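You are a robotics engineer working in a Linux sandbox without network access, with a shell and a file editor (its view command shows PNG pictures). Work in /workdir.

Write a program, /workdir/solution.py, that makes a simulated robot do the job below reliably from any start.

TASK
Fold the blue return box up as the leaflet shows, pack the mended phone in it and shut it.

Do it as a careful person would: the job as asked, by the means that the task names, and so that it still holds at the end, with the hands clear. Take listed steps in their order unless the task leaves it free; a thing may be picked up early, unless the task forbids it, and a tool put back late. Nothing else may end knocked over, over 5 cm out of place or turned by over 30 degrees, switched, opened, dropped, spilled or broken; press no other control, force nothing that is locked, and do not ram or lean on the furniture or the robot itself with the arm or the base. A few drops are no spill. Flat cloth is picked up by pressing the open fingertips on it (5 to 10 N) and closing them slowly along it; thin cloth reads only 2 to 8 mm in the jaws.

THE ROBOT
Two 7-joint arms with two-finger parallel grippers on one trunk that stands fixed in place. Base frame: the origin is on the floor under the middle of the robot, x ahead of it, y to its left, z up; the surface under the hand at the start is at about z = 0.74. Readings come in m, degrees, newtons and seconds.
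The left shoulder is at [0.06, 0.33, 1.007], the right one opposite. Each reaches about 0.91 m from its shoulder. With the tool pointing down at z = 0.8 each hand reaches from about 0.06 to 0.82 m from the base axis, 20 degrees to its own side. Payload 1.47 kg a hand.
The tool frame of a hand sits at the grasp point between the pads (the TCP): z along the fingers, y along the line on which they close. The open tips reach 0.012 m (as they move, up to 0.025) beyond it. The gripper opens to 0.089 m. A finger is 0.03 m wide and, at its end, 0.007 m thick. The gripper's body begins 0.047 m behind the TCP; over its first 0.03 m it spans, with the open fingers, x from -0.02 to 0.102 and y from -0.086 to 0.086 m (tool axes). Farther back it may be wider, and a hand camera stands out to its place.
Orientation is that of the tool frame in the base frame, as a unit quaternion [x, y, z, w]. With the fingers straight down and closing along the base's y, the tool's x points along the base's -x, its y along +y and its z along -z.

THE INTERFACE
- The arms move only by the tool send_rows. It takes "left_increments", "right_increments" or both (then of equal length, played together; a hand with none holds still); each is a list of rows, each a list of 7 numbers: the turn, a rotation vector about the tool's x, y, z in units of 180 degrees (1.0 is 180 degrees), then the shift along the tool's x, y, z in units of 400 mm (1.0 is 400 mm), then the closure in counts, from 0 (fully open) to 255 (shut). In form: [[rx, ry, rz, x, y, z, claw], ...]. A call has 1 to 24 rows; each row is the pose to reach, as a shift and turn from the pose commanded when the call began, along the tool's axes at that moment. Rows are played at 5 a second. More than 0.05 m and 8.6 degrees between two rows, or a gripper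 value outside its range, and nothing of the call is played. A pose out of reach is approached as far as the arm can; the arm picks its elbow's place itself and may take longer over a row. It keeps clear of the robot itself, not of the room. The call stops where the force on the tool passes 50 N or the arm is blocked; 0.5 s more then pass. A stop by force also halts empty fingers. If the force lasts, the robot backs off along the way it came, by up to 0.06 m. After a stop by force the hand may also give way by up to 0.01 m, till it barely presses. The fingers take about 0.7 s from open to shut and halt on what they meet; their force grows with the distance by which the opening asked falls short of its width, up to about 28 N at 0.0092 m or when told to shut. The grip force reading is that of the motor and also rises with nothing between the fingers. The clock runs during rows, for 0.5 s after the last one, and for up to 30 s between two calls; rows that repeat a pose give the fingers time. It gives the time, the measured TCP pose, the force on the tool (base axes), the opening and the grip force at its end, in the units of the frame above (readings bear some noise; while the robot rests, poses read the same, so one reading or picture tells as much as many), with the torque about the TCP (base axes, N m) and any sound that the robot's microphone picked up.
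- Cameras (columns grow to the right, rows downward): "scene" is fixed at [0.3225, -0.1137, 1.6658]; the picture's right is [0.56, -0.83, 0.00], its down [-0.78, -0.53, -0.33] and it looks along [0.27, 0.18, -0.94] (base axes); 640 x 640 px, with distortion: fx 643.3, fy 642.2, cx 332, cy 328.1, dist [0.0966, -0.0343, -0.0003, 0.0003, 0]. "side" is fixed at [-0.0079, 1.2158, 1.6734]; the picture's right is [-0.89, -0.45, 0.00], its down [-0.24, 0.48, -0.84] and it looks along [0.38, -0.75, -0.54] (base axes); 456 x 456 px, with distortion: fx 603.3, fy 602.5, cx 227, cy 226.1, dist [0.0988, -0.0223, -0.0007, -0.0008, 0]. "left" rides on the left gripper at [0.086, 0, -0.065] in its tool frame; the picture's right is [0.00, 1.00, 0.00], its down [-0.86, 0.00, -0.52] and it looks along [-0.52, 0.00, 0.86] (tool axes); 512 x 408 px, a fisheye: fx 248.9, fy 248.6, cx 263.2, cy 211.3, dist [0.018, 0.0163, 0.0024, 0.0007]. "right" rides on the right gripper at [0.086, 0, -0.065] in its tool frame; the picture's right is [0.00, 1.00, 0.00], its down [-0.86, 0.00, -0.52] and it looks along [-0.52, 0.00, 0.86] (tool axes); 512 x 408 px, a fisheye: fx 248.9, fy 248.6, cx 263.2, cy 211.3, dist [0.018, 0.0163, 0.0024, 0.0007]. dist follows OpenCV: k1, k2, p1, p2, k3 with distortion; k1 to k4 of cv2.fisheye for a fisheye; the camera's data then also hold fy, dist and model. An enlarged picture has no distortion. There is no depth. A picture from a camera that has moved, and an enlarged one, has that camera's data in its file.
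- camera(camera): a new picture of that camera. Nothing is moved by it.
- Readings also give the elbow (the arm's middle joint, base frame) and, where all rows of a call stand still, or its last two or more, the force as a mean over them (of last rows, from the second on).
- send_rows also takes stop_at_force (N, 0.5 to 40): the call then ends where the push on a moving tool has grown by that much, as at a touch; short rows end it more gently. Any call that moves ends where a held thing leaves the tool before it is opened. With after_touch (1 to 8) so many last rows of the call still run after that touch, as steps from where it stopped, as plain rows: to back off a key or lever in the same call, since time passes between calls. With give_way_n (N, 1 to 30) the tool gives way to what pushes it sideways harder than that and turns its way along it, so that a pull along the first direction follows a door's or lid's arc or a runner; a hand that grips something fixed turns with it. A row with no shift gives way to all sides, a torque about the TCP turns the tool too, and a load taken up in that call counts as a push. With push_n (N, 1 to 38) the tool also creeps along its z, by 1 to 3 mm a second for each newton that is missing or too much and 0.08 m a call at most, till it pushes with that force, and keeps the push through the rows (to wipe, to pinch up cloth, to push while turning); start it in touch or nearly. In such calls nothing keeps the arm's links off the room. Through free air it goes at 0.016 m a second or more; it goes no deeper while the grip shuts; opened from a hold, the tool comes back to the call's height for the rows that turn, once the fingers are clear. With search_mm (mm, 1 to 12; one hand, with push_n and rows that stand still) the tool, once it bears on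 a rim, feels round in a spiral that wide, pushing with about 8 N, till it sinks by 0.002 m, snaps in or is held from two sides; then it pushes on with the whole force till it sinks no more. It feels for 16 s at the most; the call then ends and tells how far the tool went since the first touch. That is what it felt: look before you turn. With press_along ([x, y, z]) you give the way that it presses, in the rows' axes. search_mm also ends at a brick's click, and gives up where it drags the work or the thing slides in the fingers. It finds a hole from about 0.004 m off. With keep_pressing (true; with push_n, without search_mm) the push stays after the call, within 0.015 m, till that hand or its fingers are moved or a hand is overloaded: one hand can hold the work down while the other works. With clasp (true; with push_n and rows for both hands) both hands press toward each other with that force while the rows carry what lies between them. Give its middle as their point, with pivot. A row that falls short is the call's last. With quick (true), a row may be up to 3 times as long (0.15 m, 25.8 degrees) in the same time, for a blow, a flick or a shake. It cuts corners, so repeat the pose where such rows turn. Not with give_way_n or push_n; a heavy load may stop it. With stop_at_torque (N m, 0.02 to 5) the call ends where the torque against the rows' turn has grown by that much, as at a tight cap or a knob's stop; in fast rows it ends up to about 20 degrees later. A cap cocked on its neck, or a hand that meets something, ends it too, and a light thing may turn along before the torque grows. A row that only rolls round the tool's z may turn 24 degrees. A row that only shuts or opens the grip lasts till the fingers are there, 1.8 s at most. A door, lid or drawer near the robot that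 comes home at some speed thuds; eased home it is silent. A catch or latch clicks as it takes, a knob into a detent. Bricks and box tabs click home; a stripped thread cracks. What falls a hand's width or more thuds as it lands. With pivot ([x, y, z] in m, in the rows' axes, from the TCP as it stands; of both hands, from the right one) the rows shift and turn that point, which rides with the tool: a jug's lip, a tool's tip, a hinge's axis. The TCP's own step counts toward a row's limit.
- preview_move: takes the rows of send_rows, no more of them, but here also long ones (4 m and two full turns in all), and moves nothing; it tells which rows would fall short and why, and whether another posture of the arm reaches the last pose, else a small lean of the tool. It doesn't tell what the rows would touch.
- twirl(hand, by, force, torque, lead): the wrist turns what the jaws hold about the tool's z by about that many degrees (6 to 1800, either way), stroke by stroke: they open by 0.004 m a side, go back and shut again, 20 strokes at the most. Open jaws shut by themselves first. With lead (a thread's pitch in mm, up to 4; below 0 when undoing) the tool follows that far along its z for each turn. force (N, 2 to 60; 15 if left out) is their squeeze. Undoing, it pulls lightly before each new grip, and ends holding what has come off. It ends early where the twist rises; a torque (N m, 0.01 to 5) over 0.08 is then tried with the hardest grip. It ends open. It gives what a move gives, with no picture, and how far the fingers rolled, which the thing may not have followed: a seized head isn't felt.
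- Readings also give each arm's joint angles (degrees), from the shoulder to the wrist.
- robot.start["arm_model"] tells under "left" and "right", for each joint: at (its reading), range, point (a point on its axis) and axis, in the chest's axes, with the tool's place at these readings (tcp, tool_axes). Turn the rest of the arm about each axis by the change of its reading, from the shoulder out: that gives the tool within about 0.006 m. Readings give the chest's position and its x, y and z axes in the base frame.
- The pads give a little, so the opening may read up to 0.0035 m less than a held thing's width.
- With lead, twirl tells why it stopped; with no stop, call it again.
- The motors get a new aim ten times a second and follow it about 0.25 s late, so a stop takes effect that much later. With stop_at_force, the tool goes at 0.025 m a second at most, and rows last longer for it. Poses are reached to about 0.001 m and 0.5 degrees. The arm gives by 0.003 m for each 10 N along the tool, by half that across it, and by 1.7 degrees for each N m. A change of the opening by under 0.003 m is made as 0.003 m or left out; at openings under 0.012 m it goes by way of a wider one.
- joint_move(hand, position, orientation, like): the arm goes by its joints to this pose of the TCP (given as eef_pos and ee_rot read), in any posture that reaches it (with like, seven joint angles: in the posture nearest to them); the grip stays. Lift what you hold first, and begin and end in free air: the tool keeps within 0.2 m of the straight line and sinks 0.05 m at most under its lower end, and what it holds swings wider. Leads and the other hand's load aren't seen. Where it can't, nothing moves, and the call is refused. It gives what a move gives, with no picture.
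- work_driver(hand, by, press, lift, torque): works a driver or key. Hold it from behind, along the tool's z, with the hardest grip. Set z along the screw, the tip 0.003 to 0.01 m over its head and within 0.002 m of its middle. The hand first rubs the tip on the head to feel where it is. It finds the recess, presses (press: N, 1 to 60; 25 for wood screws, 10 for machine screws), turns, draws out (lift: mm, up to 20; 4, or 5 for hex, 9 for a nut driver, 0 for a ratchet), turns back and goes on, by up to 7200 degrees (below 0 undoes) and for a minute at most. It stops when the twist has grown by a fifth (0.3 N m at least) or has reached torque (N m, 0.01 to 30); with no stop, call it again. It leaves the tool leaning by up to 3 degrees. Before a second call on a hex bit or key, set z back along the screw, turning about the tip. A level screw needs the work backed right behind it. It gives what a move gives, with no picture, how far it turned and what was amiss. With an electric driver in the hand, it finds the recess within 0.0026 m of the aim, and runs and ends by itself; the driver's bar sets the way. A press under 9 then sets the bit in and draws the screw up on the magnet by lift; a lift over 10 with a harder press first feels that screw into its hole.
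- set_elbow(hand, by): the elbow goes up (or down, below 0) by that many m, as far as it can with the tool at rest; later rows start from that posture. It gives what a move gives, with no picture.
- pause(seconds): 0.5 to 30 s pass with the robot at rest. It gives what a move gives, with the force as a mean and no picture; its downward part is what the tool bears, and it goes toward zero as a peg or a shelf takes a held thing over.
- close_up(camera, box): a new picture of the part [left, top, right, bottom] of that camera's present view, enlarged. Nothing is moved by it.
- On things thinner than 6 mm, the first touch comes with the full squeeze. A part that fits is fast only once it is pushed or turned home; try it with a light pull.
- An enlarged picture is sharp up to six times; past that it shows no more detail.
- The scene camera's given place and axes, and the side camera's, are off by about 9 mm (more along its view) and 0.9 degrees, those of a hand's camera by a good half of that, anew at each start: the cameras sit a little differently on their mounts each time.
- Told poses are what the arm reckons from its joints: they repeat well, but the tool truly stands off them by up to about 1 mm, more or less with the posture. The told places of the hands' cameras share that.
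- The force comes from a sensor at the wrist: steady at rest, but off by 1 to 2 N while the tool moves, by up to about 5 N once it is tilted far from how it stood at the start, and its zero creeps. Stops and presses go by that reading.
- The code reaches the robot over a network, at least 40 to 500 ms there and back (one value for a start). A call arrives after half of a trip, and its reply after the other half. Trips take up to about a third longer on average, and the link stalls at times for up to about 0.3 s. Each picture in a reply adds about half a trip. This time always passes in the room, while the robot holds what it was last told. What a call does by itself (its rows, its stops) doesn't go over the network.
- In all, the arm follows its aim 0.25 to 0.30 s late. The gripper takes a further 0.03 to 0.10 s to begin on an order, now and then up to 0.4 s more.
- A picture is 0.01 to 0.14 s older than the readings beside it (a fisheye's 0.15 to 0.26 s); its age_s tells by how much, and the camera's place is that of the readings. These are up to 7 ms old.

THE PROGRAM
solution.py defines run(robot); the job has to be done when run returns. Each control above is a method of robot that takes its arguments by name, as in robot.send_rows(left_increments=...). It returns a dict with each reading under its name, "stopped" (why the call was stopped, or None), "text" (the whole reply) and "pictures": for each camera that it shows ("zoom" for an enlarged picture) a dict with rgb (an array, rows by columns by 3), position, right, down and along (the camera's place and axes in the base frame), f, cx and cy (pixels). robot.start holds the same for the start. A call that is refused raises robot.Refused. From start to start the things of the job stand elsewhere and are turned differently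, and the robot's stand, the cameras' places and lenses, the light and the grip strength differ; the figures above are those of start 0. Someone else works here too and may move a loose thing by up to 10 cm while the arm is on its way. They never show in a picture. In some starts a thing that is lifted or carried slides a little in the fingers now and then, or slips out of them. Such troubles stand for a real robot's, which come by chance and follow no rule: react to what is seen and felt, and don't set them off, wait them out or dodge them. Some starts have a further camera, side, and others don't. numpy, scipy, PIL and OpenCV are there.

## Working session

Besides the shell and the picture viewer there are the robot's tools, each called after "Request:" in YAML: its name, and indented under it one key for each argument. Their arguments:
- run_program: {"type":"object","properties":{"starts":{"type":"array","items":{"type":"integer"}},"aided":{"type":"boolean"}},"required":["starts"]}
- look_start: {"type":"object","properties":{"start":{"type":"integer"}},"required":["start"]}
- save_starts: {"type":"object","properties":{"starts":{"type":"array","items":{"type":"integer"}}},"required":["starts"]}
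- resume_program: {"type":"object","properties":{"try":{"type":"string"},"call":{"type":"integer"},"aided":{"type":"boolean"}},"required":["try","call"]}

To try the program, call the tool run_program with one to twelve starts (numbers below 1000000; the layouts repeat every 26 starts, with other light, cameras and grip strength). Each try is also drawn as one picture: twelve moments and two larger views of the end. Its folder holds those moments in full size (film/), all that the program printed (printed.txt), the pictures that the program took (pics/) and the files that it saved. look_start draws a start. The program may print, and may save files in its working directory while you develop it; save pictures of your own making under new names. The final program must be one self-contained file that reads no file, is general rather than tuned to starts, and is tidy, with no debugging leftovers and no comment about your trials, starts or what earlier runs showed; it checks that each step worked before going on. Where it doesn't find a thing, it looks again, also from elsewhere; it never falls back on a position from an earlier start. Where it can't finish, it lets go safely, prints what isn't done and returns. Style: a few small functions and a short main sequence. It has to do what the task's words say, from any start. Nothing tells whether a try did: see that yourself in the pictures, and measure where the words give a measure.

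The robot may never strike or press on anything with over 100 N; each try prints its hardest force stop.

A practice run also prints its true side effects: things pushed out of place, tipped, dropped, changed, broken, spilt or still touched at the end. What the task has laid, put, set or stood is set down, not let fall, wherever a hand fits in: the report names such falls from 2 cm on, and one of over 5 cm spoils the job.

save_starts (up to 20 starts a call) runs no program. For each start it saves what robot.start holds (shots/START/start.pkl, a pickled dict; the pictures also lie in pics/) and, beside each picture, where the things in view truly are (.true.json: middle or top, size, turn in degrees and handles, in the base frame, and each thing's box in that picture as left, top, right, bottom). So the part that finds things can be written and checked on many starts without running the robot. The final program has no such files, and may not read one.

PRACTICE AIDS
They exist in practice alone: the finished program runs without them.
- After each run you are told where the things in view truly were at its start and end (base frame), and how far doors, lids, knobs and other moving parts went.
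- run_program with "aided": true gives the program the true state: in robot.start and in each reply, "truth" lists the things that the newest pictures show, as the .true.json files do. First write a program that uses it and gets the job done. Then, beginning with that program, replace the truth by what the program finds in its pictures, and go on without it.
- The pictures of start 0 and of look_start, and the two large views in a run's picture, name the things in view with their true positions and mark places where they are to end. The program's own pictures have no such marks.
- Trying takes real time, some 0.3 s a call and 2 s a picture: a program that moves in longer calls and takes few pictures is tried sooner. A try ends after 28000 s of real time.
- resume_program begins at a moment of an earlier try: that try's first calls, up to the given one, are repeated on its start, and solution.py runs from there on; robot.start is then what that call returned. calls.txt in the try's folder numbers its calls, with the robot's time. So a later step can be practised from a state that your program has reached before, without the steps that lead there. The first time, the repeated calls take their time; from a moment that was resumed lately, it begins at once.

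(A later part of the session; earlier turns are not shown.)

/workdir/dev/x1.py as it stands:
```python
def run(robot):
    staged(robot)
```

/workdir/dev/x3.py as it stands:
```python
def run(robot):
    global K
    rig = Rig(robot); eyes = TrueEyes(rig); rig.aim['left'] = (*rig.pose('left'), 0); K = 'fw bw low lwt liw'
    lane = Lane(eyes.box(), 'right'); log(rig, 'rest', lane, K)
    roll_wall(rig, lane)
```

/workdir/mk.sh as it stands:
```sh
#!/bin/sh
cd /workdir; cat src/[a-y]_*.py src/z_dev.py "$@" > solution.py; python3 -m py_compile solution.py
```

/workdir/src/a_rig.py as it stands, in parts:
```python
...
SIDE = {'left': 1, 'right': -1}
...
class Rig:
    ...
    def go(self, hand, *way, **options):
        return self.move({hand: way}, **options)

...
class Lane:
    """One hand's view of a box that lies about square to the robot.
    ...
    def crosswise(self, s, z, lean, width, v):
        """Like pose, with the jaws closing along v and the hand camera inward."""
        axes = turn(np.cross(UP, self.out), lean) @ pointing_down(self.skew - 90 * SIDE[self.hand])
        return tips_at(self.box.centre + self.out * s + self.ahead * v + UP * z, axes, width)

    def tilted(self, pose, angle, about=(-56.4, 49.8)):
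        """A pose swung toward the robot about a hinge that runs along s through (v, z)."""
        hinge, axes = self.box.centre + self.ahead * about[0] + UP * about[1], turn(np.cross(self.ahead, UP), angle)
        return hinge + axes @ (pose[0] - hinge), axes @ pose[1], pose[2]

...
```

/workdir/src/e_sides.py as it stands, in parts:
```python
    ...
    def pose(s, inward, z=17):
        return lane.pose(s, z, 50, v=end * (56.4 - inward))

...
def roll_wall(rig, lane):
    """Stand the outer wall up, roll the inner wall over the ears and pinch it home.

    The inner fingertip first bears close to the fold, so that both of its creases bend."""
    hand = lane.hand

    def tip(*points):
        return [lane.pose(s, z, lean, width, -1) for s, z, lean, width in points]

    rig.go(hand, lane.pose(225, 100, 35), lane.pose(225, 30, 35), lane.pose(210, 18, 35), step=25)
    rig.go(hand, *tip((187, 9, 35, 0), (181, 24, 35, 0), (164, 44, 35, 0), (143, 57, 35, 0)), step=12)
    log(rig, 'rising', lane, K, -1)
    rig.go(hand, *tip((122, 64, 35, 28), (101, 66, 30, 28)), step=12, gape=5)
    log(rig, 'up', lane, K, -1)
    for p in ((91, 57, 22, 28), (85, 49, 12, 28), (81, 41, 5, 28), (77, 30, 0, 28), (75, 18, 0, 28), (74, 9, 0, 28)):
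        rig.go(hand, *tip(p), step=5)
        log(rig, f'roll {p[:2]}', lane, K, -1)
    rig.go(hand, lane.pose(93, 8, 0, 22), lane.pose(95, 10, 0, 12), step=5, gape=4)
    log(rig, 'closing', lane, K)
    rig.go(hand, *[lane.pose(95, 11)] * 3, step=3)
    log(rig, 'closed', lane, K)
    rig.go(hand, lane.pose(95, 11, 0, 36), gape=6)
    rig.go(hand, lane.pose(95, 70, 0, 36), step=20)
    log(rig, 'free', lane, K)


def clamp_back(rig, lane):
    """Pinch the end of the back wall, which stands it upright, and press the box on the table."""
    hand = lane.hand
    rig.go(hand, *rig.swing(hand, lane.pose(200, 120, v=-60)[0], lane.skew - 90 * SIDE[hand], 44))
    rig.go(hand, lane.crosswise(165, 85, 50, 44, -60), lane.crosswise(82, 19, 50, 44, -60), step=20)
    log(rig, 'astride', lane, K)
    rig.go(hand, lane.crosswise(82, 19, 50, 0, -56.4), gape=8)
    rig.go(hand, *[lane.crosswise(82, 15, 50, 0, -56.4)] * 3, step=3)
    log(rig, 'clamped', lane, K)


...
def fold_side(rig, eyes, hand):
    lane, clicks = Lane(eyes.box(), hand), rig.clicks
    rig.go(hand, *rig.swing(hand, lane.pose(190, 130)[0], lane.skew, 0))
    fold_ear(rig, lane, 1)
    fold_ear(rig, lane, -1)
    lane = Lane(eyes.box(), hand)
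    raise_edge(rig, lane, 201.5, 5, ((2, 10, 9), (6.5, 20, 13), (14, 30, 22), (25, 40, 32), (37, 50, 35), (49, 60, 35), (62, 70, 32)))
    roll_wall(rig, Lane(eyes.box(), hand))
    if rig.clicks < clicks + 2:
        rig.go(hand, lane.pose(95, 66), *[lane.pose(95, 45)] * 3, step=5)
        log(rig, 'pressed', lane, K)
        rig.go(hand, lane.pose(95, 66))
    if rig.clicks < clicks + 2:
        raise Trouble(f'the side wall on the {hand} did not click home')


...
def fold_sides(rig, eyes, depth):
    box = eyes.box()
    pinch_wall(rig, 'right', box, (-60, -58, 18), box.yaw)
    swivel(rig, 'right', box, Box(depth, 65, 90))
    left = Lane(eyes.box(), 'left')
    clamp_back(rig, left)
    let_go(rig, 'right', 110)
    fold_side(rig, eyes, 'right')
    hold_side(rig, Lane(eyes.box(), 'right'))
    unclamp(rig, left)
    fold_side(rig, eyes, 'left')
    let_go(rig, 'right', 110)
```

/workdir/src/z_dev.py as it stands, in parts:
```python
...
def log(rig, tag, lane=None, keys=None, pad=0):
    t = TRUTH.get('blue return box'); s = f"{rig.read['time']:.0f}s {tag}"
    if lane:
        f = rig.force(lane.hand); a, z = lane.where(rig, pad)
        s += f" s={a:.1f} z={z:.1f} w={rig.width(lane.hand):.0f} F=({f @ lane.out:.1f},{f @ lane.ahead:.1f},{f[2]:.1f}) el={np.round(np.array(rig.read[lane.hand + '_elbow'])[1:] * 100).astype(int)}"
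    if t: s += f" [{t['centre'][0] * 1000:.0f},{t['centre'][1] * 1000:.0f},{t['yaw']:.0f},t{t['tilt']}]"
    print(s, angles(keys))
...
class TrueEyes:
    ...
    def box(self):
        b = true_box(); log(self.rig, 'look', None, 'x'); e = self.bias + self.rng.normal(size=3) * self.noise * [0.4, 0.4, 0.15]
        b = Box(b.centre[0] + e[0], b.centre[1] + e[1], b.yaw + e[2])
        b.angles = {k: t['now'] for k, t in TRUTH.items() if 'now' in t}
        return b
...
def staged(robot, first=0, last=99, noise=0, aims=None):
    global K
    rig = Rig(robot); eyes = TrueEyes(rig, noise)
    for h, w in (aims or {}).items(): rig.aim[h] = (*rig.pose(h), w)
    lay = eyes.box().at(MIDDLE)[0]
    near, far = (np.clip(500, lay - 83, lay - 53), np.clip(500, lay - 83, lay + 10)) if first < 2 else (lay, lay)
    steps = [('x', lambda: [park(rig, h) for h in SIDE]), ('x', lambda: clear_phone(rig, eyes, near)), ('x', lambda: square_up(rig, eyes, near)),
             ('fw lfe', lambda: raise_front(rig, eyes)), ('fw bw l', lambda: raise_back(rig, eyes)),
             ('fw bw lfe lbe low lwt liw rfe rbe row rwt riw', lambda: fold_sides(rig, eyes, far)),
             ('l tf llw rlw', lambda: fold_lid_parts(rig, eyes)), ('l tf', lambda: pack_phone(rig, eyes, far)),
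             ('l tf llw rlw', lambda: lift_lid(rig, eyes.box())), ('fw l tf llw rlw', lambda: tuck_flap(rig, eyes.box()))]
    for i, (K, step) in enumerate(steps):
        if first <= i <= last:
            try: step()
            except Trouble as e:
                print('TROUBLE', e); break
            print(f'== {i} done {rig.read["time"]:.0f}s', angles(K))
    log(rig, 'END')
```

Request:
resume_program:
  try: "060_start9"
  call: 93
  aided: true

```text
start 9: the program ran to its end; ended at 251 s after 13 calls; force stops 0; side effects: return box back is still touched; return box right back ear is still touched; picture: runs/061_start9/film.png
truly, at the start (base frame, m): blue return box middle [0.54, 0.083, 0.741], turned 2.0 degrees; mended phone middle [0.6, -0.204, 0.748], turned -167.0 degrees; blue return box inside top [0.54, 0.087, 0.743], turned 2.0 degrees; blue return box left back ear middle [0.418, 0.157, 0.741], turned to 0.0 degrees (shut 90.0, open 0.0); blue return box left lid wing middle [0.429, 0.24, 0.741], turned to 0.0 degrees (shut 90.0, open 0.0); blue return box left front ear middle [0.424, -0.001, 0.741], turned to -0.0 degrees (shut 90.0, open 0.0); blue return box left outer wall middle [0.418, 0.078, 0.741], turned to 0.0 degrees (shut 90.0, open 0.0); blue return box left wall top middle [0.39, 0.077, 0.741], turned to 0.0 degrees (shut 90.0, open 0.0); blue return box back wall middle [0.537, 0.164, 0.741], turned to -0.0 degrees (shut 90.0, open 0.0); blue return box lid middle [0.534, 0.242, 0.741], turned to -0.0 degrees (shut 90.0, open 0.0); blue return box left inner wall middle [0.363, 0.076, 0.741], turned to 0.0 degrees (shut 90.0, open 0.0); blue return box tuck flap middle [0.531, 0.318, 0.741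], turned to -0.0 degrees (shut 90.0, open 0.0); blue return box front wall middle [0.543, 0.003, 0.741], turned to 0.0 degrees (shut 90.0, open 0.0); blue return box right lid wing middle [0.638, 0.248, 0.741], turned to 0.0 degrees (shut 90.0, open 0.0); blue return box right back ear middle [0.656, 0.167, 0.741], turned to 0.0 degrees (shut 90.0, open 0.0); blue return box right outer wall middle [0.662, 0.088, 0.741], turned to 0.0 degrees (shut 90.0, open 0.0)
truly, at the end (base frame, m): blue return box middle [0.491, 0.056, 0.743], turned 89.0 degrees; mended phone middle [0.505, -0.295, 0.748], turned -90.0 degrees; blue return box inside top [0.487, 0.056, 0.745], turned 89.0 degrees; blue return box right back ear middle [0.436, 0.177, 0.764], turned to -0.2 degrees (shut 90.0, open 0.0); blue return box left inner wall middle [0.49, -0.052, 0.8], turned to 76.0 degrees (shut 90.0, open 0.0); blue return box left wall top middle [0.49, -0.072, 0.787], turned to 24.2 degrees (shut 90.0, open 0.0); blue return box right outer wall middle [0.493, 0.179, 0.742], turned to 1.5 degrees (shut 90.0, open 0.0); blue return box right lid wing middle [0.411, 0.163, 0.841], turned to 0.8 degrees (shut 90.0, open 0.0); blue return box left front ear middle [0.524, -0.041, 0.769], turned to 84.7 degrees (shut 90.0, open 0.0); blue return box left outer wall middle [0.49, -0.057, 0.764], turned to 51.6 degrees (shut 90.0, open 0.0); blue return box left back ear middle [0.458, -0.039, 0.768], turned to 86.6 degrees (shut 90.0, open 0.0); blue return box right wall top middle [0.493, 0.206, 0.742], turned to 0.0 degrees (shut 90.0, open 0.0); blue return box left lid wing middle [0.409, -0.045, 0.844], turned to 0.3 degrees (shut 90.0, open 0.0); blue return box right inner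 wall middle [0.493, 0.233, 0.742], turned to 0.0 degrees (shut 90.0, open 0.0); blue return box back wall middle [0.435, 0.057, 0.767], turned to 89.9 degrees (shut 90.0, open 0.0); blue return box lid middle [0.411, 0.059, 0.841], turned to -25.5 degrees (shut 90.0, open 0.0)
truly, parts that move: blue return box left back ear turns from 90 (shut) to 0 (open) degrees: 0 at the start, -8.8 to 144.1 on the way, 86.6 at the end; blue return box left lid wing turns from 90 (shut) to 0 (open) degrees: 0 at the start, 0 to 0.4 on the way, 0.3 at the end; blue return box left front ear turns from 90 (shut) to 0 (open) degrees: -0 at the start, -0 to 84.7 on the way, 84.7 at the end; blue return box left outer wall turns from 90 (shut) to 0 (open) degrees: 0 at the start, 0 to 90.7 on the way, 51.6 at the end; blue return box left wall top turns from 90 (shut) to 0 (open) degrees: 0 at the start, 0 to 51.3 on the way, 24.2 at the end; blue return box back wall turns from 90 (shut) to 0 (open) degrees: -0 at the start, -0 to 138.8 on the way, 89.9 at the end; blue return box lid turns from 90 (shut) to 0 (open) degrees: -0 at the start, -47.1 to 2 on the way, -25.5 at the end; blue return box left inner wall turns from 90 (shut) to 0 (open) degrees: 0 at the start, 0 to 133.3 on the way, 76 at the end
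227s look [492,60,90,t0] 
227s rest s=227.6 z=82.4 w=0 F=(0.8,-1.9,2.1) el=[-35 129] [492,60,90,t0] fw=86 bw=90 low=10 lwt=5 liw=25
232s rising s=142.9 z=57.8 w=0 F=(1.9,-1.3,1.2) el=[-34 127] [492,60,90,t0] fw=86 bw=90 low=42 lwt=13 liw=40
234s up s=101.0 z=67.7 w=28 F=(2.1,-1.7,4.1) el=[-32 127] [492,60,90,t0] fw=86 bw=90 low=76 lwt=15 liw=45
236s roll (91, 57) s=89.0 z=60.3 w=29 F=(1.1,-2.8,7.0) el=[-30 127] [492,60,90,t0] fw=86 bw=90 low=82 lwt=21 liw=63
237s roll (85, 49) s=83.3 z=53.0 w=29 F=(0.6,-0.4,5.8) el=[-28 127] [492,60,90,t0] fw=86 bw=90 low=88 lwt=22 liw=85
238s roll (81, 41) s=78.8 z=43.7 w=28 F=(0.0,-0.3,4.1) el=[-27 126] [492,60,90,t0] fw=86 bw=90 low=90 lwt=22 liw=106
239s roll (77, 30) s=75.3 z=32.7 w=28 F=(-0.1,0.1,2.7) el=[-25 125] [492,60,90,t0] fw=86 bw=90 low=86 lwt=19 liw=120
241s roll (75, 18) s=74.1 z=19.4 w=28 F=(-0.4,-0.3,2.0) el=[-25 125] [492,60,90,t0] fw=86 bw=90 low=89 lwt=18 liw=131
242s roll (74, 9) s=72.6 z=10.1 w=29 F=(-1.2,-0.3,1.0) el=[-25 124] [492,59,90,t0] fw=86 bw=90 low=90 lwt=17 liw=133
245s closing s=94.7 z=8.0 w=18 F=(-2.2,-0.3,0.0) el=[-25 125] [491,56,89,t1] fw=86 bw=90 low=91 lwt=34 liw=131
246s closed s=96.2 z=10.2 w=11 F=(4.1,0.5,0.1) el=[-25 125] [493,58,90,t1] fw=86 bw=90 low=91 lwt=51 liw=126
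250s free s=95.0 z=71.0 w=36 F=(0.4,-0.3,0.2) el=[-26 126] [491,56,89,t1] fw=86 bw=90 low=52 lwt=24 liw=76
```

```bash
cd /workdir; python3 - <<'E'
s=open('src/e_sides.py').read()
a=s.index("    rig.go(hand, *tip((187"); b=s.index("    rig.go(hand, lane.pose(93, 8")
s=s[:a]+'''    rig.go(hand, *tip((187, 9, 35, 0), (178, 22, 35, 0), (156, 37, 35, 0), (130, 51, 38, 0), (113, 56, 40, 0)), step=12)
    log(rig, 'rising', lane, K, -1)
    for p in ((101, 57, 40, 0), (96, 53, 40, 0), (92, 49, 38, 0), (88, 45, 25, 0), (87, 41, 10, 0), (82, 47, 10, 28), (80, 40, 5, 28), (77, 30, 0, 28), (75, 18, 0, 28), (74, 9, 0, 28)):
        rig.go(hand, *tip(p), step=4, gape=5)
        log(rig, f'roll {p[:2]}', lane, K, -1)
'''+s[b:]
open('src/e_sides.py','w').write(s)
E
sed -i "s/Lane(eyes.box(), 'right')/Lane(eyes.box(), 'right', -12)/" dev/x3.py; ./mk.sh dev/x3.py
```

```text
(no output)
```

Request:
resume_program:
  try: "060_start9"
  call: 93
  aided: true

```text
start 9: the program ran to its end; ended at 254 s after 16 calls; force stops 0; side effects: return box back is still touched; return box right back ear is still touched; picture: runs/062_start9/film.png
truly, at the start (base frame, m): blue return box middle [0.54, 0.083, 0.741], turned 2.0 degrees; mended phone middle [0.6, -0.204, 0.748], turned -167.0 degrees; blue return box inside top [0.54, 0.087, 0.743], turned 2.0 degrees; blue return box left back ear middle [0.418, 0.157, 0.741], turned to 0.0 degrees (shut 90.0, open 0.0); blue return box left lid wing middle [0.429, 0.24, 0.741], turned to 0.0 degrees (shut 90.0, open 0.0); blue return box left front ear middle [0.424, -0.001, 0.741], turned to -0.0 degrees (shut 90.0, open 0.0); blue return box left outer wall middle [0.418, 0.078, 0.741], turned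 to 0.0 degrees (shut 90.0, open 0.0); blue return box left wall top middle [0.39, 0.077, 0.741], turned to 0.0 degrees (shut 90.0, open 0.0); blue return box back wall middle [0.537, 0.164, 0.741], turned to -0.0 degrees (shut 90.0, open 0.0); blue return box lid middle [0.534, 0.242, 0.741], turned to -0.0 degrees (shut 90.0, open 0.0); blue return box left inner wall middle [0.363, 0.076, 0.741], turned to 0.0 degrees (shut 90.0, open 0.0); blue return box tuck flap middle [0.531, 0.318, 0.741], turned to -0.0 degrees (shut 90.0, open 0.0); blue return box front wall middle [0.543, 0.003, 0.741], turned to 0.0 degrees (shut 90.0, open 0.0); blue return box right lid wing middle [0.638, 0.248, 0.741], turned to 0.0 degrees (shut 90.0, open 0.0); blue return box right back ear middle [0.656, 0.167, 0.741], turned to 0.0 degrees (shut 90.0, open 0.0); blue return box right outer wall middle [0.662, 0.088, 0.741], turned to 0.0 degrees (shut 90.0, open 0.0)
truly, at the end (base frame, m): blue return box middle [0.492, 0.058, 0.742], turned 90.0 degrees; mended phone middle [0.505, -0.295, 0.748], turned -90.0 degrees; blue return box inside top [0.488, 0.058, 0.743], turned 90.0 degrees; blue return box right back ear middle [0.437, 0.178, 0.764], turned to 0.4 degrees (shut 90.0, open 0.0); blue return box left wall top middle [0.492, -0.037, 0.79], turned to 79.8 degrees (shut 90.0, open 0.0); blue return box right outer wall middle [0.493, 0.181, 0.742], turned to 0.7 degrees (shut 90.0, open 0.0); blue return box left inner wall middle [0.492, -0.033, 0.767], turned to 99.3 degrees (shut 90.0, open 0.0); blue return box left lid wing middle [0.411, -0.045, 0.841], turned to 0.3 degrees (shut 90.0, open 0.0); blue return box right lid wing middle [0.412, 0.163, 0.841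], turned to 0.8 degrees (shut 90.0, open 0.0); blue return box left outer wall middle [0.492, -0.04, 0.766], turned to 89.5 degrees (shut 90.0, open 0.0); blue return box left back ear middle [0.46, -0.037, 0.764], turned to 89.5 degrees (shut 90.0, open 0.0); blue return box right wall top middle [0.493, 0.208, 0.742], turned to 0.0 degrees (shut 90.0, open 0.0); blue return box left front ear middle [0.526, -0.037, 0.766], turned to 89.5 degrees (shut 90.0, open 0.0); blue return box right inner wall middle [0.493, 0.235, 0.742], turned to 0.0 degrees (shut 90.0, open 0.0); blue return box back wall middle [0.436, 0.059, 0.766], turned to 89.8 degrees (shut 90.0, open 0.0); blue return box lid middle [0.412, 0.059, 0.839], turned to -25.5 degrees (shut 90.0, open 0.0)
truly, parts that move: blue return box left back ear turns from 90 (shut) to 0 (open) degrees: 0 at the start, 0 to 105.3 on the way, 89.5 at the end; blue return box left lid wing turns from 90 (shut) to 0 (open) degrees: 0 at the start, 0 to 0.3 on the way, 0.3 at the end; blue return box left front ear turns from 90 (shut) to 0 (open) degrees: -0 at the start, -0 to 100.8 on the way, 89.5 at the end; blue return box left outer wall turns from 90 (shut) to 0 (open) degrees: 0 at the start, 0 to 91.2 on the way, 89.5 at the end; blue return box left wall top turns from 90 (shut) to 0 (open) degrees: 0 at the start, 0 to 98 on the way, 79.8 at the end; blue return box back wall turns from 90 (shut) to 0 (open) degrees: -0 at the start, -0 to 90 on the way, 89.8 at the end; blue return box lid turns from 90 (shut) to 0 (open) degrees: -0 at the start, -25.5 to -0 on the way, -25.5 at the end; blue return box left inner wall turns from 90 (shut) to 0 (open) degrees: 0 at the start, 0 to 109.5 on the way,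 99.3 at the end
227s look [492,60,90,t0] 
227s rest s=227.6 z=82.4 w=0 F=(0.8,-1.9,2.1) el=[-35 129] [492,60,90,t0] fw=86 bw=90 low=10 lwt=5 liw=25
232s rising s=113.3 z=59.6 w=0 F=(3.0,-2.0,6.2) el=[-34 127] [492,60,90,t0] fw=86 bw=90 low=68 lwt=16 liw=46
234s roll (101, 57) s=100.1 z=61.3 w=0 F=(2.4,-2.5,8.4) el=[-33 127] [492,60,90,t0] fw=86 bw=90 low=81 lwt=16 liw=42
235s roll (96, 53) s=96.5 z=57.3 w=0 F=(5.0,-2.7,8.8) el=[-33 127] [492,60,90,t0] fw=86 bw=90 low=91 lwt=14 liw=35
236s roll (92, 49) s=94.1 z=56.6 w=0 F=(8.4,-5.5,16.7) el=[-33 127] [493,60,90,t0] fw=86 bw=90 low=91 lwt=25 liw=33
237s roll (88, 45) s=89.7 z=53.1 w=0 F=(8.9,-4.2,15.2) el=[-30 127] [493,60,90,t0] fw=86 bw=90 low=91 lwt=71 liw=26
238s roll (87, 41) s=87.7 z=50.9 w=0 F=(8.6,-3.6,16.7) el=[-27 127] [493,60,90,t0] fw=86 bw=90 low=91 lwt=85 liw=22
241s roll (82, 47) s=80.7 z=49.8 w=28 F=(1.0,-0.3,3.7) el=[-28 127] [493,60,90,t0] fw=86 bw=90 low=90 lwt=73 liw=33
242s roll (80, 40) s=78.0 z=42.3 w=28 F=(0.5,-0.5,3.9) el=[-26 126] [493,60,90,t0] fw=86 bw=90 low=90 lwt=86 liw=38
243s roll (77, 30) s=75.9 z=31.6 w=28 F=(0.2,-0.5,2.5) el=[-25 126] [493,60,90,t0] fw=85 bw=90 low=88 lwt=95 liw=45
245s roll (75, 18) s=73.6 z=19.9 w=29 F=(-0.7,0.0,2.5) el=[-25 125] [493,60,90,t0] fw=86 bw=90 low=88 lwt=97 liw=53
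246s roll (74, 9) s=72.6 z=10.6 w=29 F=(-0.3,0.0,1.9) el=[-24 125] [493,60,90,t0] fw=86 bw=90 low=89 lwt=98 liw=57
248s closing s=96.5 z=9.7 w=9 F=(3.4,-0.5,-0.8) el=[-25 125] [493,58,90,t0] fw=86 bw=90 low=90 lwt=71 liw=110
250s closed s=96.3 z=11.0 w=9 F=(3.2,0.0,0.1) el=[-25 125] [493,59,90,t0] fw=86 bw=90 low=90 lwt=79 liw=102
254s free s=95.1 z=71.3 w=36 F=(0.9,-0.5,-0.2) el=[-26 127] [492,58,90,t0] fw=86 bw=90 low=90 lwt=80 liw=99
```

```bash
cd /workdir; python3 - <<'E'
s=open('src/e_sides.py').read()
a=s.index("    rig.go(hand, *tip((187"); b=s.index("    rig.go(hand, lane.pose(93, 8")
s=s[:a]+'''    rig.go(hand, *tip((187, 9, 35, 0), (178, 22, 35, 0), (156, 37, 35, 0), (130, 52, 38, 0), (113, 57, 40, 0), (101, 57, 40, 0)), step=12)
    log(rig, 'rising', lane, K, -1)
    rig.go(hand, *tip((92, 49, 38, 0), (88, 45, 25, 0), *[(87, 41, 10, 0)] * 3), step=4, swing=5)
    log(rig, 'corner', lane, K, -1)
    rig.go(hand, *tip((82, 47, 10, 28), (80, 40, 5, 28), (77, 30, 0, 28), (75, 18, 0, 28), (74, 9, 0, 28)), step=4, gape=5)
    log(rig, 'rolled', lane, K, -1)
'''+s[b:]
s=s.replace("roll_wall(rig, Lane(eyes.box(), hand))","lane = Lane(eyes.box(), hand, -12)\n    roll_wall(rig, lane)")
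s=s.replace("rig.go(hand, lane.pose(95, 66), *[lane.pose(95, 45)] * 3, step=5)","rig.go(hand, lane.pose(91, 66), *[lane.pose(91, 42)] * 3, step=5)")
s=s.replace("    rig.go(hand, lane.crosswise(165, 85, 50, 44, -60), lane.crosswise(82, 19, 50, 44, -60), step=20)","    rig.go(hand, *[lane.tilted(lane.crosswise(s, z, 50, 64, -56.4), -12, (-56.4, 1.5)) for s, z in ((165, 92), (82, 26))], step=20)")
s=s.replace("lane.pose(200, 120, v=-60)[0], lane.skew - 90 * SIDE[hand], 44","lane.pose(200, 120, v=-40)[0], lane.skew - 90 * SIDE[hand], 64")
open('src/e_sides.py','w').write(s)
s=open('src/z_dev.py').read()
s=s.replace("    log(rig, 'END')\n","    log(rig, 'END')\n    print(*['.' * 99] * 0)\n")
open('src/z_dev.py','w').write(s)
E
./mk.sh dev/x1.py
```

```text
(no output)
```

Request:
run_program:
  starts: [9,5,15]
  aided: true

```text
start 9: the program ran to its end; ended at 262 s after 108 calls; force stops 1, the hardest at 52 N; side effects: return box right back ear is still touched; picture: runs/063_start9/film.png
truly, at the start (base frame, m): blue return box middle [0.54, 0.083, 0.741], turned 2.0 degrees; mended phone middle [0.6, -0.204, 0.748], turned -167.0 degrees; blue return box inside top [0.54, 0.087, 0.743], turned 2.0 degrees; blue return box left back ear middle [0.418, 0.157, 0.741], turned to 0.0 degrees (shut 90.0, open 0.0); blue return box left lid wing middle [0.429, 0.24, 0.741], turned to 0.0 degrees (shut 90.0, open 0.0); blue return box left front ear middle [0.424, -0.001, 0.741], turned to -0.0 degrees (shut 90.0, open 0.0); blue return box left outer wall middle [0.418, 0.078, 0.741], turned to 0.0 degrees (shut 90.0, open 0.0); blue return box left wall top middle [0.39, 0.077, 0.741], turned to 0.0 degrees (shut 90.0, open 0.0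); blue return box back wall middle [0.537, 0.164, 0.741], turned to -0.0 degrees (shut 90.0, open 0.0); blue return box lid middle [0.534, 0.242, 0.741], turned to -0.0 degrees (shut 90.0, open 0.0); blue return box left inner wall middle [0.363, 0.076, 0.741], turned to 0.0 degrees (shut 90.0, open 0.0); blue return box tuck flap middle [0.531, 0.318, 0.741], turned to -0.0 degrees (shut 90.0, open 0.0); blue return box front wall middle [0.543, 0.003, 0.741], turned to 0.0 degrees (shut 90.0, open 0.0); blue return box right lid wing middle [0.638, 0.248, 0.741], turned to 0.0 degrees (shut 90.0, open 0.0); blue return box right back ear middle [0.656, 0.167, 0.741], turned to 0.0 degrees (shut 90.0, open 0.0); blue return box right outer wall middle [0.662, 0.088, 0.741], turned to 0.0 degrees (shut 90.0, open 0.0)
truly, at the end (base frame, m): blue return box middle [0.447, 0.029, 0.77], turned 50.0 degrees; mended phone middle [0.505, -0.296, 0.748], turned -90.0 degrees; blue return box inside top [0.443, 0.032, 0.769], turned 50.0 degrees; blue return box right back ear middle [0.468, 0.167, 0.746], turned to -1.5 degrees (shut 90.0, open 0.0); blue return box right lid wing middle [0.396, 0.207, 0.748], turned to -0.6 degrees (shut 90.0, open 0.0); blue return box left front ear middle [0.401, -0.088, 0.819], turned to -5.9 degrees (shut 90.0, open 0.0); blue return box right outer wall middle [0.525, 0.124, 0.77], turned to 1.0 degrees (shut 90.0, open 0.0); blue return box right wall top middle [0.542, 0.145, 0.771], turned to -0.0 degrees (shut 90.0, open 0.0); blue return box right inner wall middle [0.559, 0.166, 0.771], turned to -0.0 degrees (shut 90.0, open 0.0); blue return box back wall middle [0.391, 0.076, 0.747], turned to 43.3 degrees (shut 90.0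, open 0.0); blue return box lid middle [0.331, 0.125, 0.748], turned to -18.3 degrees (shut 90.0, open 0.0); blue return box front wall middle [0.475, 0.006, 0.819], turned to 90.7 degrees (shut 90.0, open 0.0); blue return box left outer wall middle [0.368, -0.065, 0.771], turned to 1.1 degrees (shut 90.0, open 0.0); blue return box left wall top middle [0.35, -0.086, 0.771], turned to -0.6 degrees (shut 90.0, open 0.0); blue return box right front ear middle [0.557, 0.09, 0.823], turned to -24.5 degrees (shut 90.0, open 0.0); blue return box left inner wall middle [0.333, -0.106, 0.771], turned to 0.8 degrees (shut 90.0, open 0.0)
truly, parts that move: blue return box left back ear turns from 90 (shut) to 0 (open) degrees: 0 at the start, -7.2 to 0.3 on the way, -1.2 at the end; blue return box left lid wing turns from 90 (shut) to 0 (open) degrees: 0 at the start, 0 to 0.4 on the way, 0.4 at the end; blue return box left front ear turns from 90 (shut) to 0 (open) degrees: -0 at the start, -46.5 to 2.6 on the way, -5.9 at the end; blue return box left outer wall turns from 90 (shut) to 0 (open) degrees: 0 at the start, 0 to 4.4 on the way, 1.1 at the end; blue return box left wall top turns from 90 (shut) to 0 (open) degrees: 0 at the start, -0.6 to 1.4 on the way, -0.6 at the end; blue return box back wall turns from 90 (shut) to 0 (open) degrees: -0 at the start, -0 to 138 on the way, 43.3 at the end; blue return box lid turns from 90 (shut) to 0 (open) degrees: -0 at the start, -43.5 to 11.1 on the way, -18.3 at the end; blue return box left inner wall turns from 90 (shut) to 0 (open) degrees: 0 at the start, 0 to 0.9 on the way, 0.8 at the end
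6] fw=90 bw=50 lfe=-0 lbe=-1 low=1 lwt=-1 liw=1 rfe=-24 rbe=-2 row=1 rwt=0 riw=0
224s edge 199.0 s=199.6 z=1.0 w=46 F=(3.5,0.8,5.1) el=[-31 129] [447,31,52,t37] fw=90 bw=50 lfe=0 lbe=-1 low=1 lwt=-1 liw=1 rfe=-24 rbe=-2 row=1 rwt=0 riw=0
226s edge 196.6 s=197.3 z=1.0 w=46 F=(3.8,0.5,4.7) el=[-31 129] [447,32,52,t37] fw=90 bw=51 lfe=1 lbe=-1 low=1 lwt=-1 liw=1 rfe=-24 rbe=-2 row=1 rwt=0 riw=0
227s edge 194.4 s=194.9 z=1.0 w=46 F=(3.3,-0.5,4.2) el=[-31 129] [447,32,52,t37] fw=90 bw=51 lfe=2 lbe=-1 low=1 lwt=-1 liw=1 rfe=-24 rbe=-2 row=1 rwt=0 riw=0
228s edge 192.0 s=192.1 z=1.1 w=46 F=(2.8,-0.0,4.1) el=[-31 129] [447,32,52,t38] fw=90 bw=51 lfe=2 lbe=-1 low=1 lwt=-1 liw=1 rfe=-24 rbe=-2 row=1 rwt=0 riw=0
230s edge 189.3 s=189.9 z=0.7 w=46 F=(4.1,0.1,4.7) el=[-31 129] [446,32,52,t38] fw=90 bw=51 lfe=2 lbe=-1 low=1 lwt=-1 liw=1 rfe=-24 rbe=-2 row=1 rwt=0 riw=-0
231s edge 187.4 s=189.1 z=0.9 w=46 F=(4.2,0.0,5.0) el=[-31 129] [446,32,52,t38] fw=90 bw=51 lfe=3 lbe=-1 low=1 lwt=-1 liw=1 rfe=-24 rbe=-2 row=1 rwt=0 riw=-0
235s lifted s=123.1 z=70.1 w=45 F=(0.9,-0.4,1.3) el=[-30 130] [444,34,51,t42] fw=90 bw=55 lfe=-6 lbe=-1 low=1 lwt=-1 liw=1 rfe=-24 rbe=-2 row=1 rwt=-0 riw=-0
238s look [444,34,51,t42] 
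244s rising s=107.3 z=131.2 w=0 F=(0.6,0.7,1.2) el=[-33 130] [444,34,51,t42] fw=90 bw=55 lfe=-6 lbe=-1 low=1 lwt=-1 liw=1 rfe=-24 rbe=-2 row=1 rwt=-0 riw=-0
247s corner s=93.1 z=115.6 w=0 F=(0.5,0.2,0.7) el=[-30 130] [444,34,51,t42] fw=90 bw=55 lfe=-6 lbe=-1 low=1 lwt=-1 liw=1 rfe=-24 rbe=-2 row=1 rwt=-0 riw=-0
251s rolled s=80.0 z=83.9 w=28 F=(-0.2,1.0,1.4) el=[-30 130] [450,29,51,t29] fw=118 bw=42 lfe=-6 lbe=-1 low=1 lwt=-1 liw=1 rfe=-24 rbe=-2 row=1 rwt=-0 riw=-0
253s closing s=101.0 z=84.5 w=12 F=(-0.2,0.4,0.6) el=[-30 130] [449,28,50,t24] fw=108 bw=38 lfe=-6 lbe=-1 low=1 lwt=-1 liw=1 rfe=-24 rbe=-2 row=1 rwt=-0 riw=-0
255s closed s=100.9 z=85.2 w=0 F=(-0.0,0.5,0.5) el=[-30 130] [449,28,50,t23] fw=104 bw=37 lfe=-6 lbe=-1 low=1 lwt=-1 liw=1 rfe=-24 rbe=-1 row=1 rwt=-0 riw=-0
258s free s=101.6 z=145.4 w=36 F=(0.5,0.4,-0.2) el=[-30 130] [447,29,50,t29] fw=91 bw=43 lfe=-6 lbe=-1 low=1 lwt=-1 liw=1 rfe=-24 rbe=-2 row=1 rwt=-0 riw=-0
261s pressed s=97.5 z=116.7 w=0 F=(0.5,0.2,0.2) el=[-30 130] [447,29,50,t30] fw=91 bw=43 lfe=-6 lbe=-1 low=1 lwt=-1 liw=1 rfe=-24 rbe=-2 row=1 rwt=-0 riw=-0
TROUBLE the side wall on the right did not click home
262s END [447,29,50,t30] bw=43 fw=91 l=-18 lbe=-1 lfe=-6 liw=1 llw=0 low=1 lwt=-1 rbe=-2 rfe=-24 riw=-0 rlw=-1 row=1 rwt=-0 tf=-0

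start 5: the program ran to its end; ended at 263 s after 113 calls; force stops 2, the hardest at 53 N; side effects: return box right dust is still touched; return box right back ear is still touched; picture: runs/063_start5/film.png
truly, at the start (base frame, m): blue return box middle [0.392, -0.018, 0.741], turned -40.0 degrees; mended phone middle [0.392, -0.277, 0.748], turned -53.0 degrees; blue return box inside top [0.395, -0.015, 0.743], turned -40.0 degrees; blue return box lid middle [0.495, 0.103, 0.741], turned to -0.0 degrees (shut 90.0, open 0.0); blue return box back wall middle [0.444, 0.043, 0.741], turned to -0.0 degrees (shut 90.0, open 0.0); blue return box left lid wing middle [0.417, 0.172, 0.741], turned to 0.0 degrees (shut 90.0, open 0.0); blue return box left back ear middle [0.352, 0.119, 0.741], turned to 0.0 degrees (shut 90.0, open 0.0); blue return box tuck flap middle [0.544, 0.16, 0.741], turned to -0.0 degrees (shut 90.0, open 0.0); blue return box right lid wing middle [0.576, 0.037, 0.741], turned to 0.0 degrees (shut 90.0, open 0.0); blue return box right back ear middle [0.534, -0.036, 0.741], turned to 0.0 degrees (shut 90.0, open 0.0); blue return box left outer wall middle [0.299, 0.061, 0.741], turned to -0.0 degrees (shut 90.0, open 0.0); blue return box left wall top middle [0.278, 0.079, 0.741], turned to 0.0 degrees (shut 90.0, open 0.0); blue return box right outer wall middle [0.485, -0.098, 0.741], turned to 0.0 degrees (shut 90.0, open 0.0); blue return box left inner wall middle [0.257, 0.096, 0.741], turned to 0.0 degrees (shut 90.0, open 0.0); blue return box front wall middle [0.34, -0.08, 0.741], turned to 0.0 degrees (shut 90.0, open 0.0); blue return box right wall top middle [0.506, -0.116, 0.741], turned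 to 0.0 degrees (shut 90.0, open 0.0)
truly, at the end (base frame, m): blue return box middle [0.475, 0.074, 0.749], turned 100.0 degrees; mended phone middle [0.388, -0.296, 0.748], turned -90.0 degrees; blue return box inside top [0.471, 0.073, 0.75], turned 100.0 degrees; blue return box right back ear middle [0.382, 0.179, 0.755], turned to -1.6 degrees (shut 90.0, open 0.0); blue return box left inner wall middle [0.489, -0.047, 0.796], turned to 37.6 degrees (shut 90.0, open 0.0); blue return box right lid wing middle [0.311, 0.152, 0.782], turned to -2.1 degrees (shut 90.0, open 0.0); blue return box left wall top middle [0.494, -0.064, 0.777], turned to 68.2 degrees (shut 90.0, open 0.0); blue return box left outer wall middle [0.493, -0.044, 0.761], turned to 30.7 degrees (shut 90.0, open 0.0); blue return box right outer wall middle [0.454, 0.195, 0.75], turned to 1.9 degrees (shut 90.0, open 0.0); blue return box right wall top middle [0.45, 0.222, 0.751], turned to 1.2 degrees (shut 90.0, open 0.0); blue return box left front ear middle [0.561, -0.03, 0.779], turned to -26.0 degrees (shut 90.0, open 0.0); blue return box right inner wall middle [0.445, 0.248, 0.752], turned to 0.1 degrees (shut 90.0, open 0.0); blue return box left back ear middle [0.421, -0.056, 0.754], turned to -3.9 degrees (shut 90.0, open 0.0); blue return box back wall middle [0.401, 0.062, 0.757], turned to 46.5 degrees (shut 90.0, open 0.0); blue return box front wall middle [0.531, 0.084, 0.78], turned to 80.2 degrees (shut 90.0, open 0.0); blue return box lid middle [0.33, 0.049, 0.783], turned to -27.1 degrees (shut 90.0, open 0.0)
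truly, parts that move: blue return box lid turns from 90 (shut) to 0 (open) degrees: -0 at the start, -46.2 to 11.1 on the way, -27.1 at the end; blue return box back wall turns from 90 (shut) to 0 (open) degrees: -0 at the start, -0.1 to 138 on the way, 46.5 at the end; blue return box left lid wing turns from 90 (shut) to 0 (open) degrees: 0 at the start, 0 to 0.4 on the way, 0.4 at the end; blue return box left back ear turns from 90 (shut) to 0 (open) degrees: 0 at the start, -59.7 to 0.4 on the way, -3.9 at the end; blue return box tuck flap turns from 90 (shut) to 0 (open) degrees: -0 at the start, -0.2 to 2.2 on the way, -0.2 at the end; blue return box right lid wing turns from 90 (shut) to 0 (open) degrees: 0 at the start, -12.6 to 0.5 on the way, -2.1 at the end; blue return box right back ear turns from 90 (shut) to 0 (open) degrees: 0 at the start, -7.1 to 3.6 on the way, -1.6 at the end; blue return box left outer wall turns from 90 (shut) to 0 (open) degrees: -0 at the start, -25 to 82.2 on the way, 30.7 at the end
wt=0 liw=-0 rfe=-25 rbe=-4 row=5 rwt=-0 riw=0
214s ear s=91.5 z=19.3 w=0 F=(27.9,2.9,10.7) el=[-31 126] [490,92,107,t7] fw=90 bw=43 lfe=-20 lbe=-60 low=-25 lwt=5 liw=4 rfe=-25 rbe=1 row=4 rwt=2 riw=0
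223s off s=162.0 z=64.0 w=0 F=(0.1,-0.0,0.0) el=[-33 128] [479,79,102,t6] fw=90 bw=45 lfe=-20 lbe=-22 low=-9 lwt=1 liw=1 rfe=-25 rbe=0 row=4 rwt=1 riw=0
223s look [479,79,102,t6] 
228s table -1.0 s=211.0 z=0.7 w=46 F=(1.6,-1.4,4.3) el=[-27 125] [479,78,102,t3] fw=90 bw=40 lfe=-20 lbe=-22 low=-9 lwt=1 liw=2 rfe=-25 rbe=0 row=4 rwt=1 riw=0
230s edge 199.0 s=201.2 z=1.1 w=46 F=(2.9,-0.7,4.5) el=[-27 125] [479,78,102,t3] fw=90 bw=40 lfe=-20 lbe=-21 low=-10 lwt=2 liw=2 rfe=-25 rbe=0 row=4 rwt=1 riw=0
232s edge 196.4 s=199.1 z=1.1 w=46 F=(3.9,-1.1,4.8) el=[-27 125] [479,78,102,t3] fw=90 bw=40 lfe=-20 lbe=-21 low=-10 lwt=2 liw=3 rfe=-25 rbe=0 row=4 rwt=1 riw=0
233s edge 194.5 s=198.8 z=1.1 w=46 F=(6.4,-1.1,5.4) el=[-27 125] [479,78,102,t3] fw=90 bw=40 lfe=-20 lbe=-22 low=-11 lwt=3 liw=3 rfe=-25 rbe=0 row=4 rwt=1 riw=0
237s lifted s=132.9 z=71.1 w=45 F=(1.7,0.4,0.6) el=[-31 127] [479,78,102,t3] fw=90 bw=40 lfe=-20 lbe=-20 low=17 lwt=17 liw=76 rfe=-25 rbe=1 row=3 rwt=1 riw=0
240s look [477,77,101,t6] 
245s rising s=102.0 z=60.0 w=0 F=(3.8,-3.2,8.2) el=[-32 126] [477,76,101,t0] fw=90 bw=39 lfe=-44 lbe=-4 low=80 lwt=14 liw=54 rfe=-25 rbe=-1 row=1 rwt=1 riw=0
248s corner s=86.1 z=45.2 w=0 F=(1.3,-0.6,6.7) el=[-26 126] [477,76,101,t0] fw=80 bw=39 lfe=-36 lbe=-4 low=82 lwt=97 liw=43 rfe=-25 rbe=-1 row=1 rwt=1 riw=0
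253s rolled s=74.1 z=10.0 w=28 F=(1.0,-0.6,4.5) el=[-23 124] [476,75,100,t0] fw=80 bw=39 lfe=-26 lbe=-4 low=16 lwt=119 liw=63 rfe=-25 rbe=-1 row=1 rwt=1 riw=0
255s closing s=94.8 z=9.7 w=12 F=(-1.3,-0.2,1.1) el=[-23 124] [476,75,100,t0] fw=80 bw=39 lfe=-26 lbe=-4 low=17 lwt=119 liw=63 rfe=-25 rbe=-1 row=1 rwt=1 riw=0
256s closed s=94.9 z=10.7 w=0 F=(-0.2,0.0,1.4) el=[-23 125] [476,75,100,t0] fw=80 bw=39 lfe=-26 lbe=-4 low=30 lwt=118 liw=62 rfe=-25 rbe=-2 row=1 rwt=1 riw=0
260s free s=95.2 z=69.2 w=36 F=(0.1,-0.3,0.0) el=[-25 126] [475,74,100,t7] fw=80 bw=46 lfe=-26 lbe=-4 low=29 lwt=68 liw=38 rfe=-25 rbe=-2 row=2 rwt=1 riw=0
262s pressed s=91.4 z=41.3 w=0 F=(0.0,-0.4,0.7) el=[-24 125] [475,74,100,t4] fw=80 bw=43 lfe=-26 lbe=-4 low=30 lwt=94 liw=50 rfe=-25 rbe=-2 row=2 rwt=1 riw=0
TROUBLE the side wall on the right did not click home
263s END [475,74,100,t8] bw=46 fw=80 l=-27 lbe=-4 lfe=-26 liw=38 llw=0 low=31 lwt=68 rbe=-2 rfe=-25 riw=0 rlw=-2 row=2 rwt=1 tf=-0

start 15: the program ran to its end; ended at 337 s after 114 calls; force stops 1, the hardest at 50 N; side effects: return box right back ear is still touched; return box left inner is still touched; picture: runs/063_start15/film.png
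truly, at the start (base frame, m): blue return box middle [0.684, 0.02, 0.741], turned 62.0 degrees; mended phone middle [0.673, -0.272, 0.748], turned 119.0 degrees; blue return box inside top [0.68, 0.022, 0.743], turned 62.0 degrees; blue return box tuck flap middle [0.477, 0.13, 0.741], turned to -0.0 degrees (shut 90.0, open 0.0); blue return box left inner wall middle [0.601, -0.136, 0.741], turned to 0.0 degrees (shut 90.0, open 0.0); blue return box lid middle [0.543, 0.095, 0.741], turned to -0.0 degrees (shut 90.0, open 0.0); blue return box right lid wing middle [0.59, 0.187, 0.741], turned to 0.0 degrees (shut 90.0, open 0.0); blue return box left wall top middle [0.613, -0.113, 0.741], turned to 0.0 degrees (shut 90.0, open 0.0); blue return box left back ear middle [0.558, -0.048, 0.741], turned to 0.0 degrees (shut 90.0, open 0.0); blue return box left lid wing middle [0.492, 0.003, 0.741], turned to 0.0 degrees (shut 90.0, open 0.0); blue return box left outer wall middle [0.626, -0.088, 0.741], turned to 0.0 degrees (shut 90.0, open 0.0); blue return box back wall middle [0.612, 0.058, 0.741], turned to -0.0 degrees (shut 90.0, open 0.0); blue return box right back ear middle [0.67, 0.162, 0.741], turned to 0.0 degrees (shut 90.0, open 0.0); blue return box left front ear middle [0.698, -0.123, 0.741], turned to -0.0 degrees (shut 90.0, open 0.0); blue return box right outer wall middle [0.741, 0.128, 0.741], turned to -0.0 degrees (shut 90.0, open 0.0); blue return box right wall top middle [0.754, 0.152, 0.741], turned to 0.0 degrees (shut 90.0, open 0.0)
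truly, at the end (base frame, m): blue return box middle [0.593, 0.062, 0.744], turned 91.0 degrees; mended phone middle [0.582, -0.296, 0.748], turned 90.0 degrees; blue return box inside top [0.588, 0.062, 0.745], turned 91.0 degrees; blue return box left inner wall middle [0.591, -0.021, 0.807], turned to 1.8 degrees (shut 90.0, open 0.0); blue return box right back ear middle [0.514, 0.18, 0.752], turned to -2.9 degrees (shut 90.0, open 0.0); blue return box left wall top middle [0.593, -0.044, 0.793], turned to 69.5 degrees (shut 90.0, open 0.0); blue return box left outer wall middle [0.594, -0.042, 0.767], turned to 77.5 degrees (shut 90.0, open 0.0); blue return box right lid wing middle [0.438, 0.163, 0.779], turned to -1.4 degrees (shut 90.0, open 0.0); blue return box right outer wall middle [0.59, 0.184, 0.744], turned to 0.9 degrees (shut 90.0, open 0.0); blue return box right wall top middle [0.59, 0.212, 0.745], turned to -0.0 degrees (shut 90.0, open 0.0); blue return box left back ear middle [0.518, -0.059, 0.752], turned to -2.9 degrees (shut 90.0, open 0.0); blue return box left front ear middle [0.667, -0.054, 0.766], turned to -26.3 degrees (shut 90.0, open 0.0); blue return box right inner wall middle [0.589, 0.238, 0.745], turned to -0.0 degrees (shut 90.0, open 0.0); blue return box back wall middle [0.516, 0.06, 0.754], turned to 34.2 degrees (shut 90.0, open 0.0); blue return box lid middle [0.442, 0.059, 0.779], turned to -18.6 degrees (shut 90.0, open 0.0); blue return box front wall middle [0.655, 0.063, 0.769], turned to 73.3 degrees (shut 90.0, open 0.0)
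truly, parts that move: blue return box tuck flap turns from 90 (shut) to 0 (open) degrees: -0 at the start, -0 to 2.4 on the way, 1.2 at the end; blue return box left inner wall turns from 90 (shut) to 0 (open) degrees: 0 at the start, 0 to 14.2 on the way, 1.8 at the end; blue return box lid turns from 90 (shut) to 0 (open) degrees: -0 at the start, -35.3 to 11.3 on the way, -18.6 at the end; blue return box right lid wing turns from 90 (shut) to 0 (open) degrees: 0 at the start, -10.3 to 0.2 on the way, -1.4 at the end; blue return box left wall top turns from 90 (shut) to 0 (open) degrees: 0 at the start, -0.6 to 118.6 on the way, 69.5 at the end; blue return box left back ear turns from 90 (shut) to 0 (open) degrees: 0 at the start, -4.1 to 0.8 on the way, -2.9 at the end; blue return box left lid wing turns from 90 (shut) to 0 (open) degrees: 0 at the start, 0 to 0.7 on the way, 0.6 at the end; blue return box left outer wall turns from 90 (shut) to 0 (open) degrees: 0 at the start, -0.2 to 117.1 on the way, 77.5 at the end
wt=1 liw=0 rfe=-27 rbe=-3 row=4 rwt=-0 riw=-0
238s ear s=71.2 z=16.1 w=0 F=(-0.0,-0.4,0.9) el=[-29 121] [590,61,89,t9] fw=88 bw=40 lfe=-18 lbe=-3 low=-0 lwt=1 liw=0 rfe=-27 rbe=-3 row=2 rwt=-0 riw=-0
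247s off s=161.5 z=64.0 w=0 F=(-0.5,-0.6,0.6) el=[-32 124] [590,61,89,t8] fw=88 bw=39 lfe=-18 lbe=-3 low=-0 lwt=1 liw=0 rfe=-27 rbe=-3 row=1 rwt=-0 riw=-0
247s look [590,61,89,t8] 
252s table -1.0 s=209.2 z=1.3 w=46 F=(1.7,-1.4,3.9) el=[-25 122] [591,61,89,t2] fw=88 bw=33 lfe=-18 lbe=-3 low=-0 lwt=-0 liw=0 rfe=-27 rbe=-3 row=1 rwt=-0 riw=-0
254s edge 199.0 s=199.5 z=1.0 w=46 F=(2.6,-0.3,4.1) el=[-24 122] [591,61,89,t2] fw=88 bw=33 lfe=-18 lbe=-3 low=-0 lwt=-0 liw=0 rfe=-27 rbe=-3 row=1 rwt=-0 riw=-0
256s edge 196.2 s=198.3 z=1.2 w=45 F=(4.0,-0.0,4.3) el=[-24 122] [591,61,89,t2] fw=88 bw=33 lfe=-18 lbe=-3 low=-0 lwt=-0 liw=0 rfe=-27 rbe=-3 row=1 rwt=-0 riw=-0
258s edge 194.4 s=198.2 z=1.1 w=46 F=(6.1,-1.2,5.1) el=[-24 122] [591,61,89,t2] fw=88 bw=33 lfe=-18 lbe=-3 low=-0 lwt=-0 liw=0 rfe=-27 rbe=-3 row=1 rwt=-0 riw=-0
262s lifted s=132.0 z=71.2 w=45 F=(1.5,-0.7,-0.2) el=[-29 125] [595,66,92,t9] fw=88 bw=40 lfe=-26 lbe=-3 low=50 lwt=7 liw=4 rfe=-27 rbe=1 row=4 rwt=-0 riw=-0
264s look [591,64,91,t14] 
270s rising s=102.9 z=57.7 w=0 F=(4.5,0.1,1.2) el=[-29 123] [594,65,92,t8] fw=88 bw=39 lfe=-61 lbe=-3 low=88 lwt=6 liw=2 rfe=-27 rbe=-1 row=3 rwt=-0 riw=-0
273s corner s=87.8 z=44.9 w=0 F=(4.8,0.9,5.8) el=[-22 122] [594,65,92,t3] fw=61 bw=34 lfe=-26 lbe=-3 low=112 lwt=8 liw=1 rfe=-27 rbe=-3 row=1 rwt=-0 riw=-0
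278s rolled s=60.0 z=25.3 w=36 F=(-4.5,-3.2,21.4) el=[-19 120] [593,61,91,t0] fw=52 bw=32 lfe=-6 lbe=-3 low=117 lwt=31 liw=14 rfe=-27 rbe=-3 row=1 rwt=-0 riw=-0
294s closing s=92.6 z=15.9 w=34 F=(0.9,1.0,7.6) el=[-20 120] [593,62,91,t0] fw=60 bw=32 lfe=-9 lbe=-3 low=90 lwt=86 liw=5 rfe=-27 rbe=-3 row=1 rwt=-0 riw=-0
300s closed s=92.5 z=15.9 w=34 F=(1.0,0.9,7.9) el=[-20 120] [593,62,91,t0] fw=60 bw=32 lfe=-9 lbe=-3 low=90 lwt=86 liw=5 rfe=-27 rbe=-3 row=1 rwt=-0 riw=-0
333s free s=94.9 z=69.0 w=36 F=(1.0,-0.6,0.2) el=[-21 122] [592,62,91,t4] fw=71 bw=36 lfe=-25 lbe=-3 low=84 lwt=60 liw=2 rfe=-27 rbe=-3 row=1 rwt=-0 riw=-0
336s pressed s=89.3 z=45.6 w=0 F=(0.5,-0.5,6.3) el=[-20 121] [593,62,91,t1] fw=74 bw=32 lfe=-26 lbe=-3 low=83 lwt=119 liw=5 rfe=-27 rbe=-3 row=1 rwt=-0 riw=-0
TROUBLE the side wall on the right did not click home
337s END [593,62,91,t2] bw=34 fw=73 l=-19 lbe=-3 lfe=-26 liw=2 llw=1 low=78 lwt=70 rbe=-3 rfe=-27 riw=-0 rlw=-1 row=1 rwt=-0 tf=1
```

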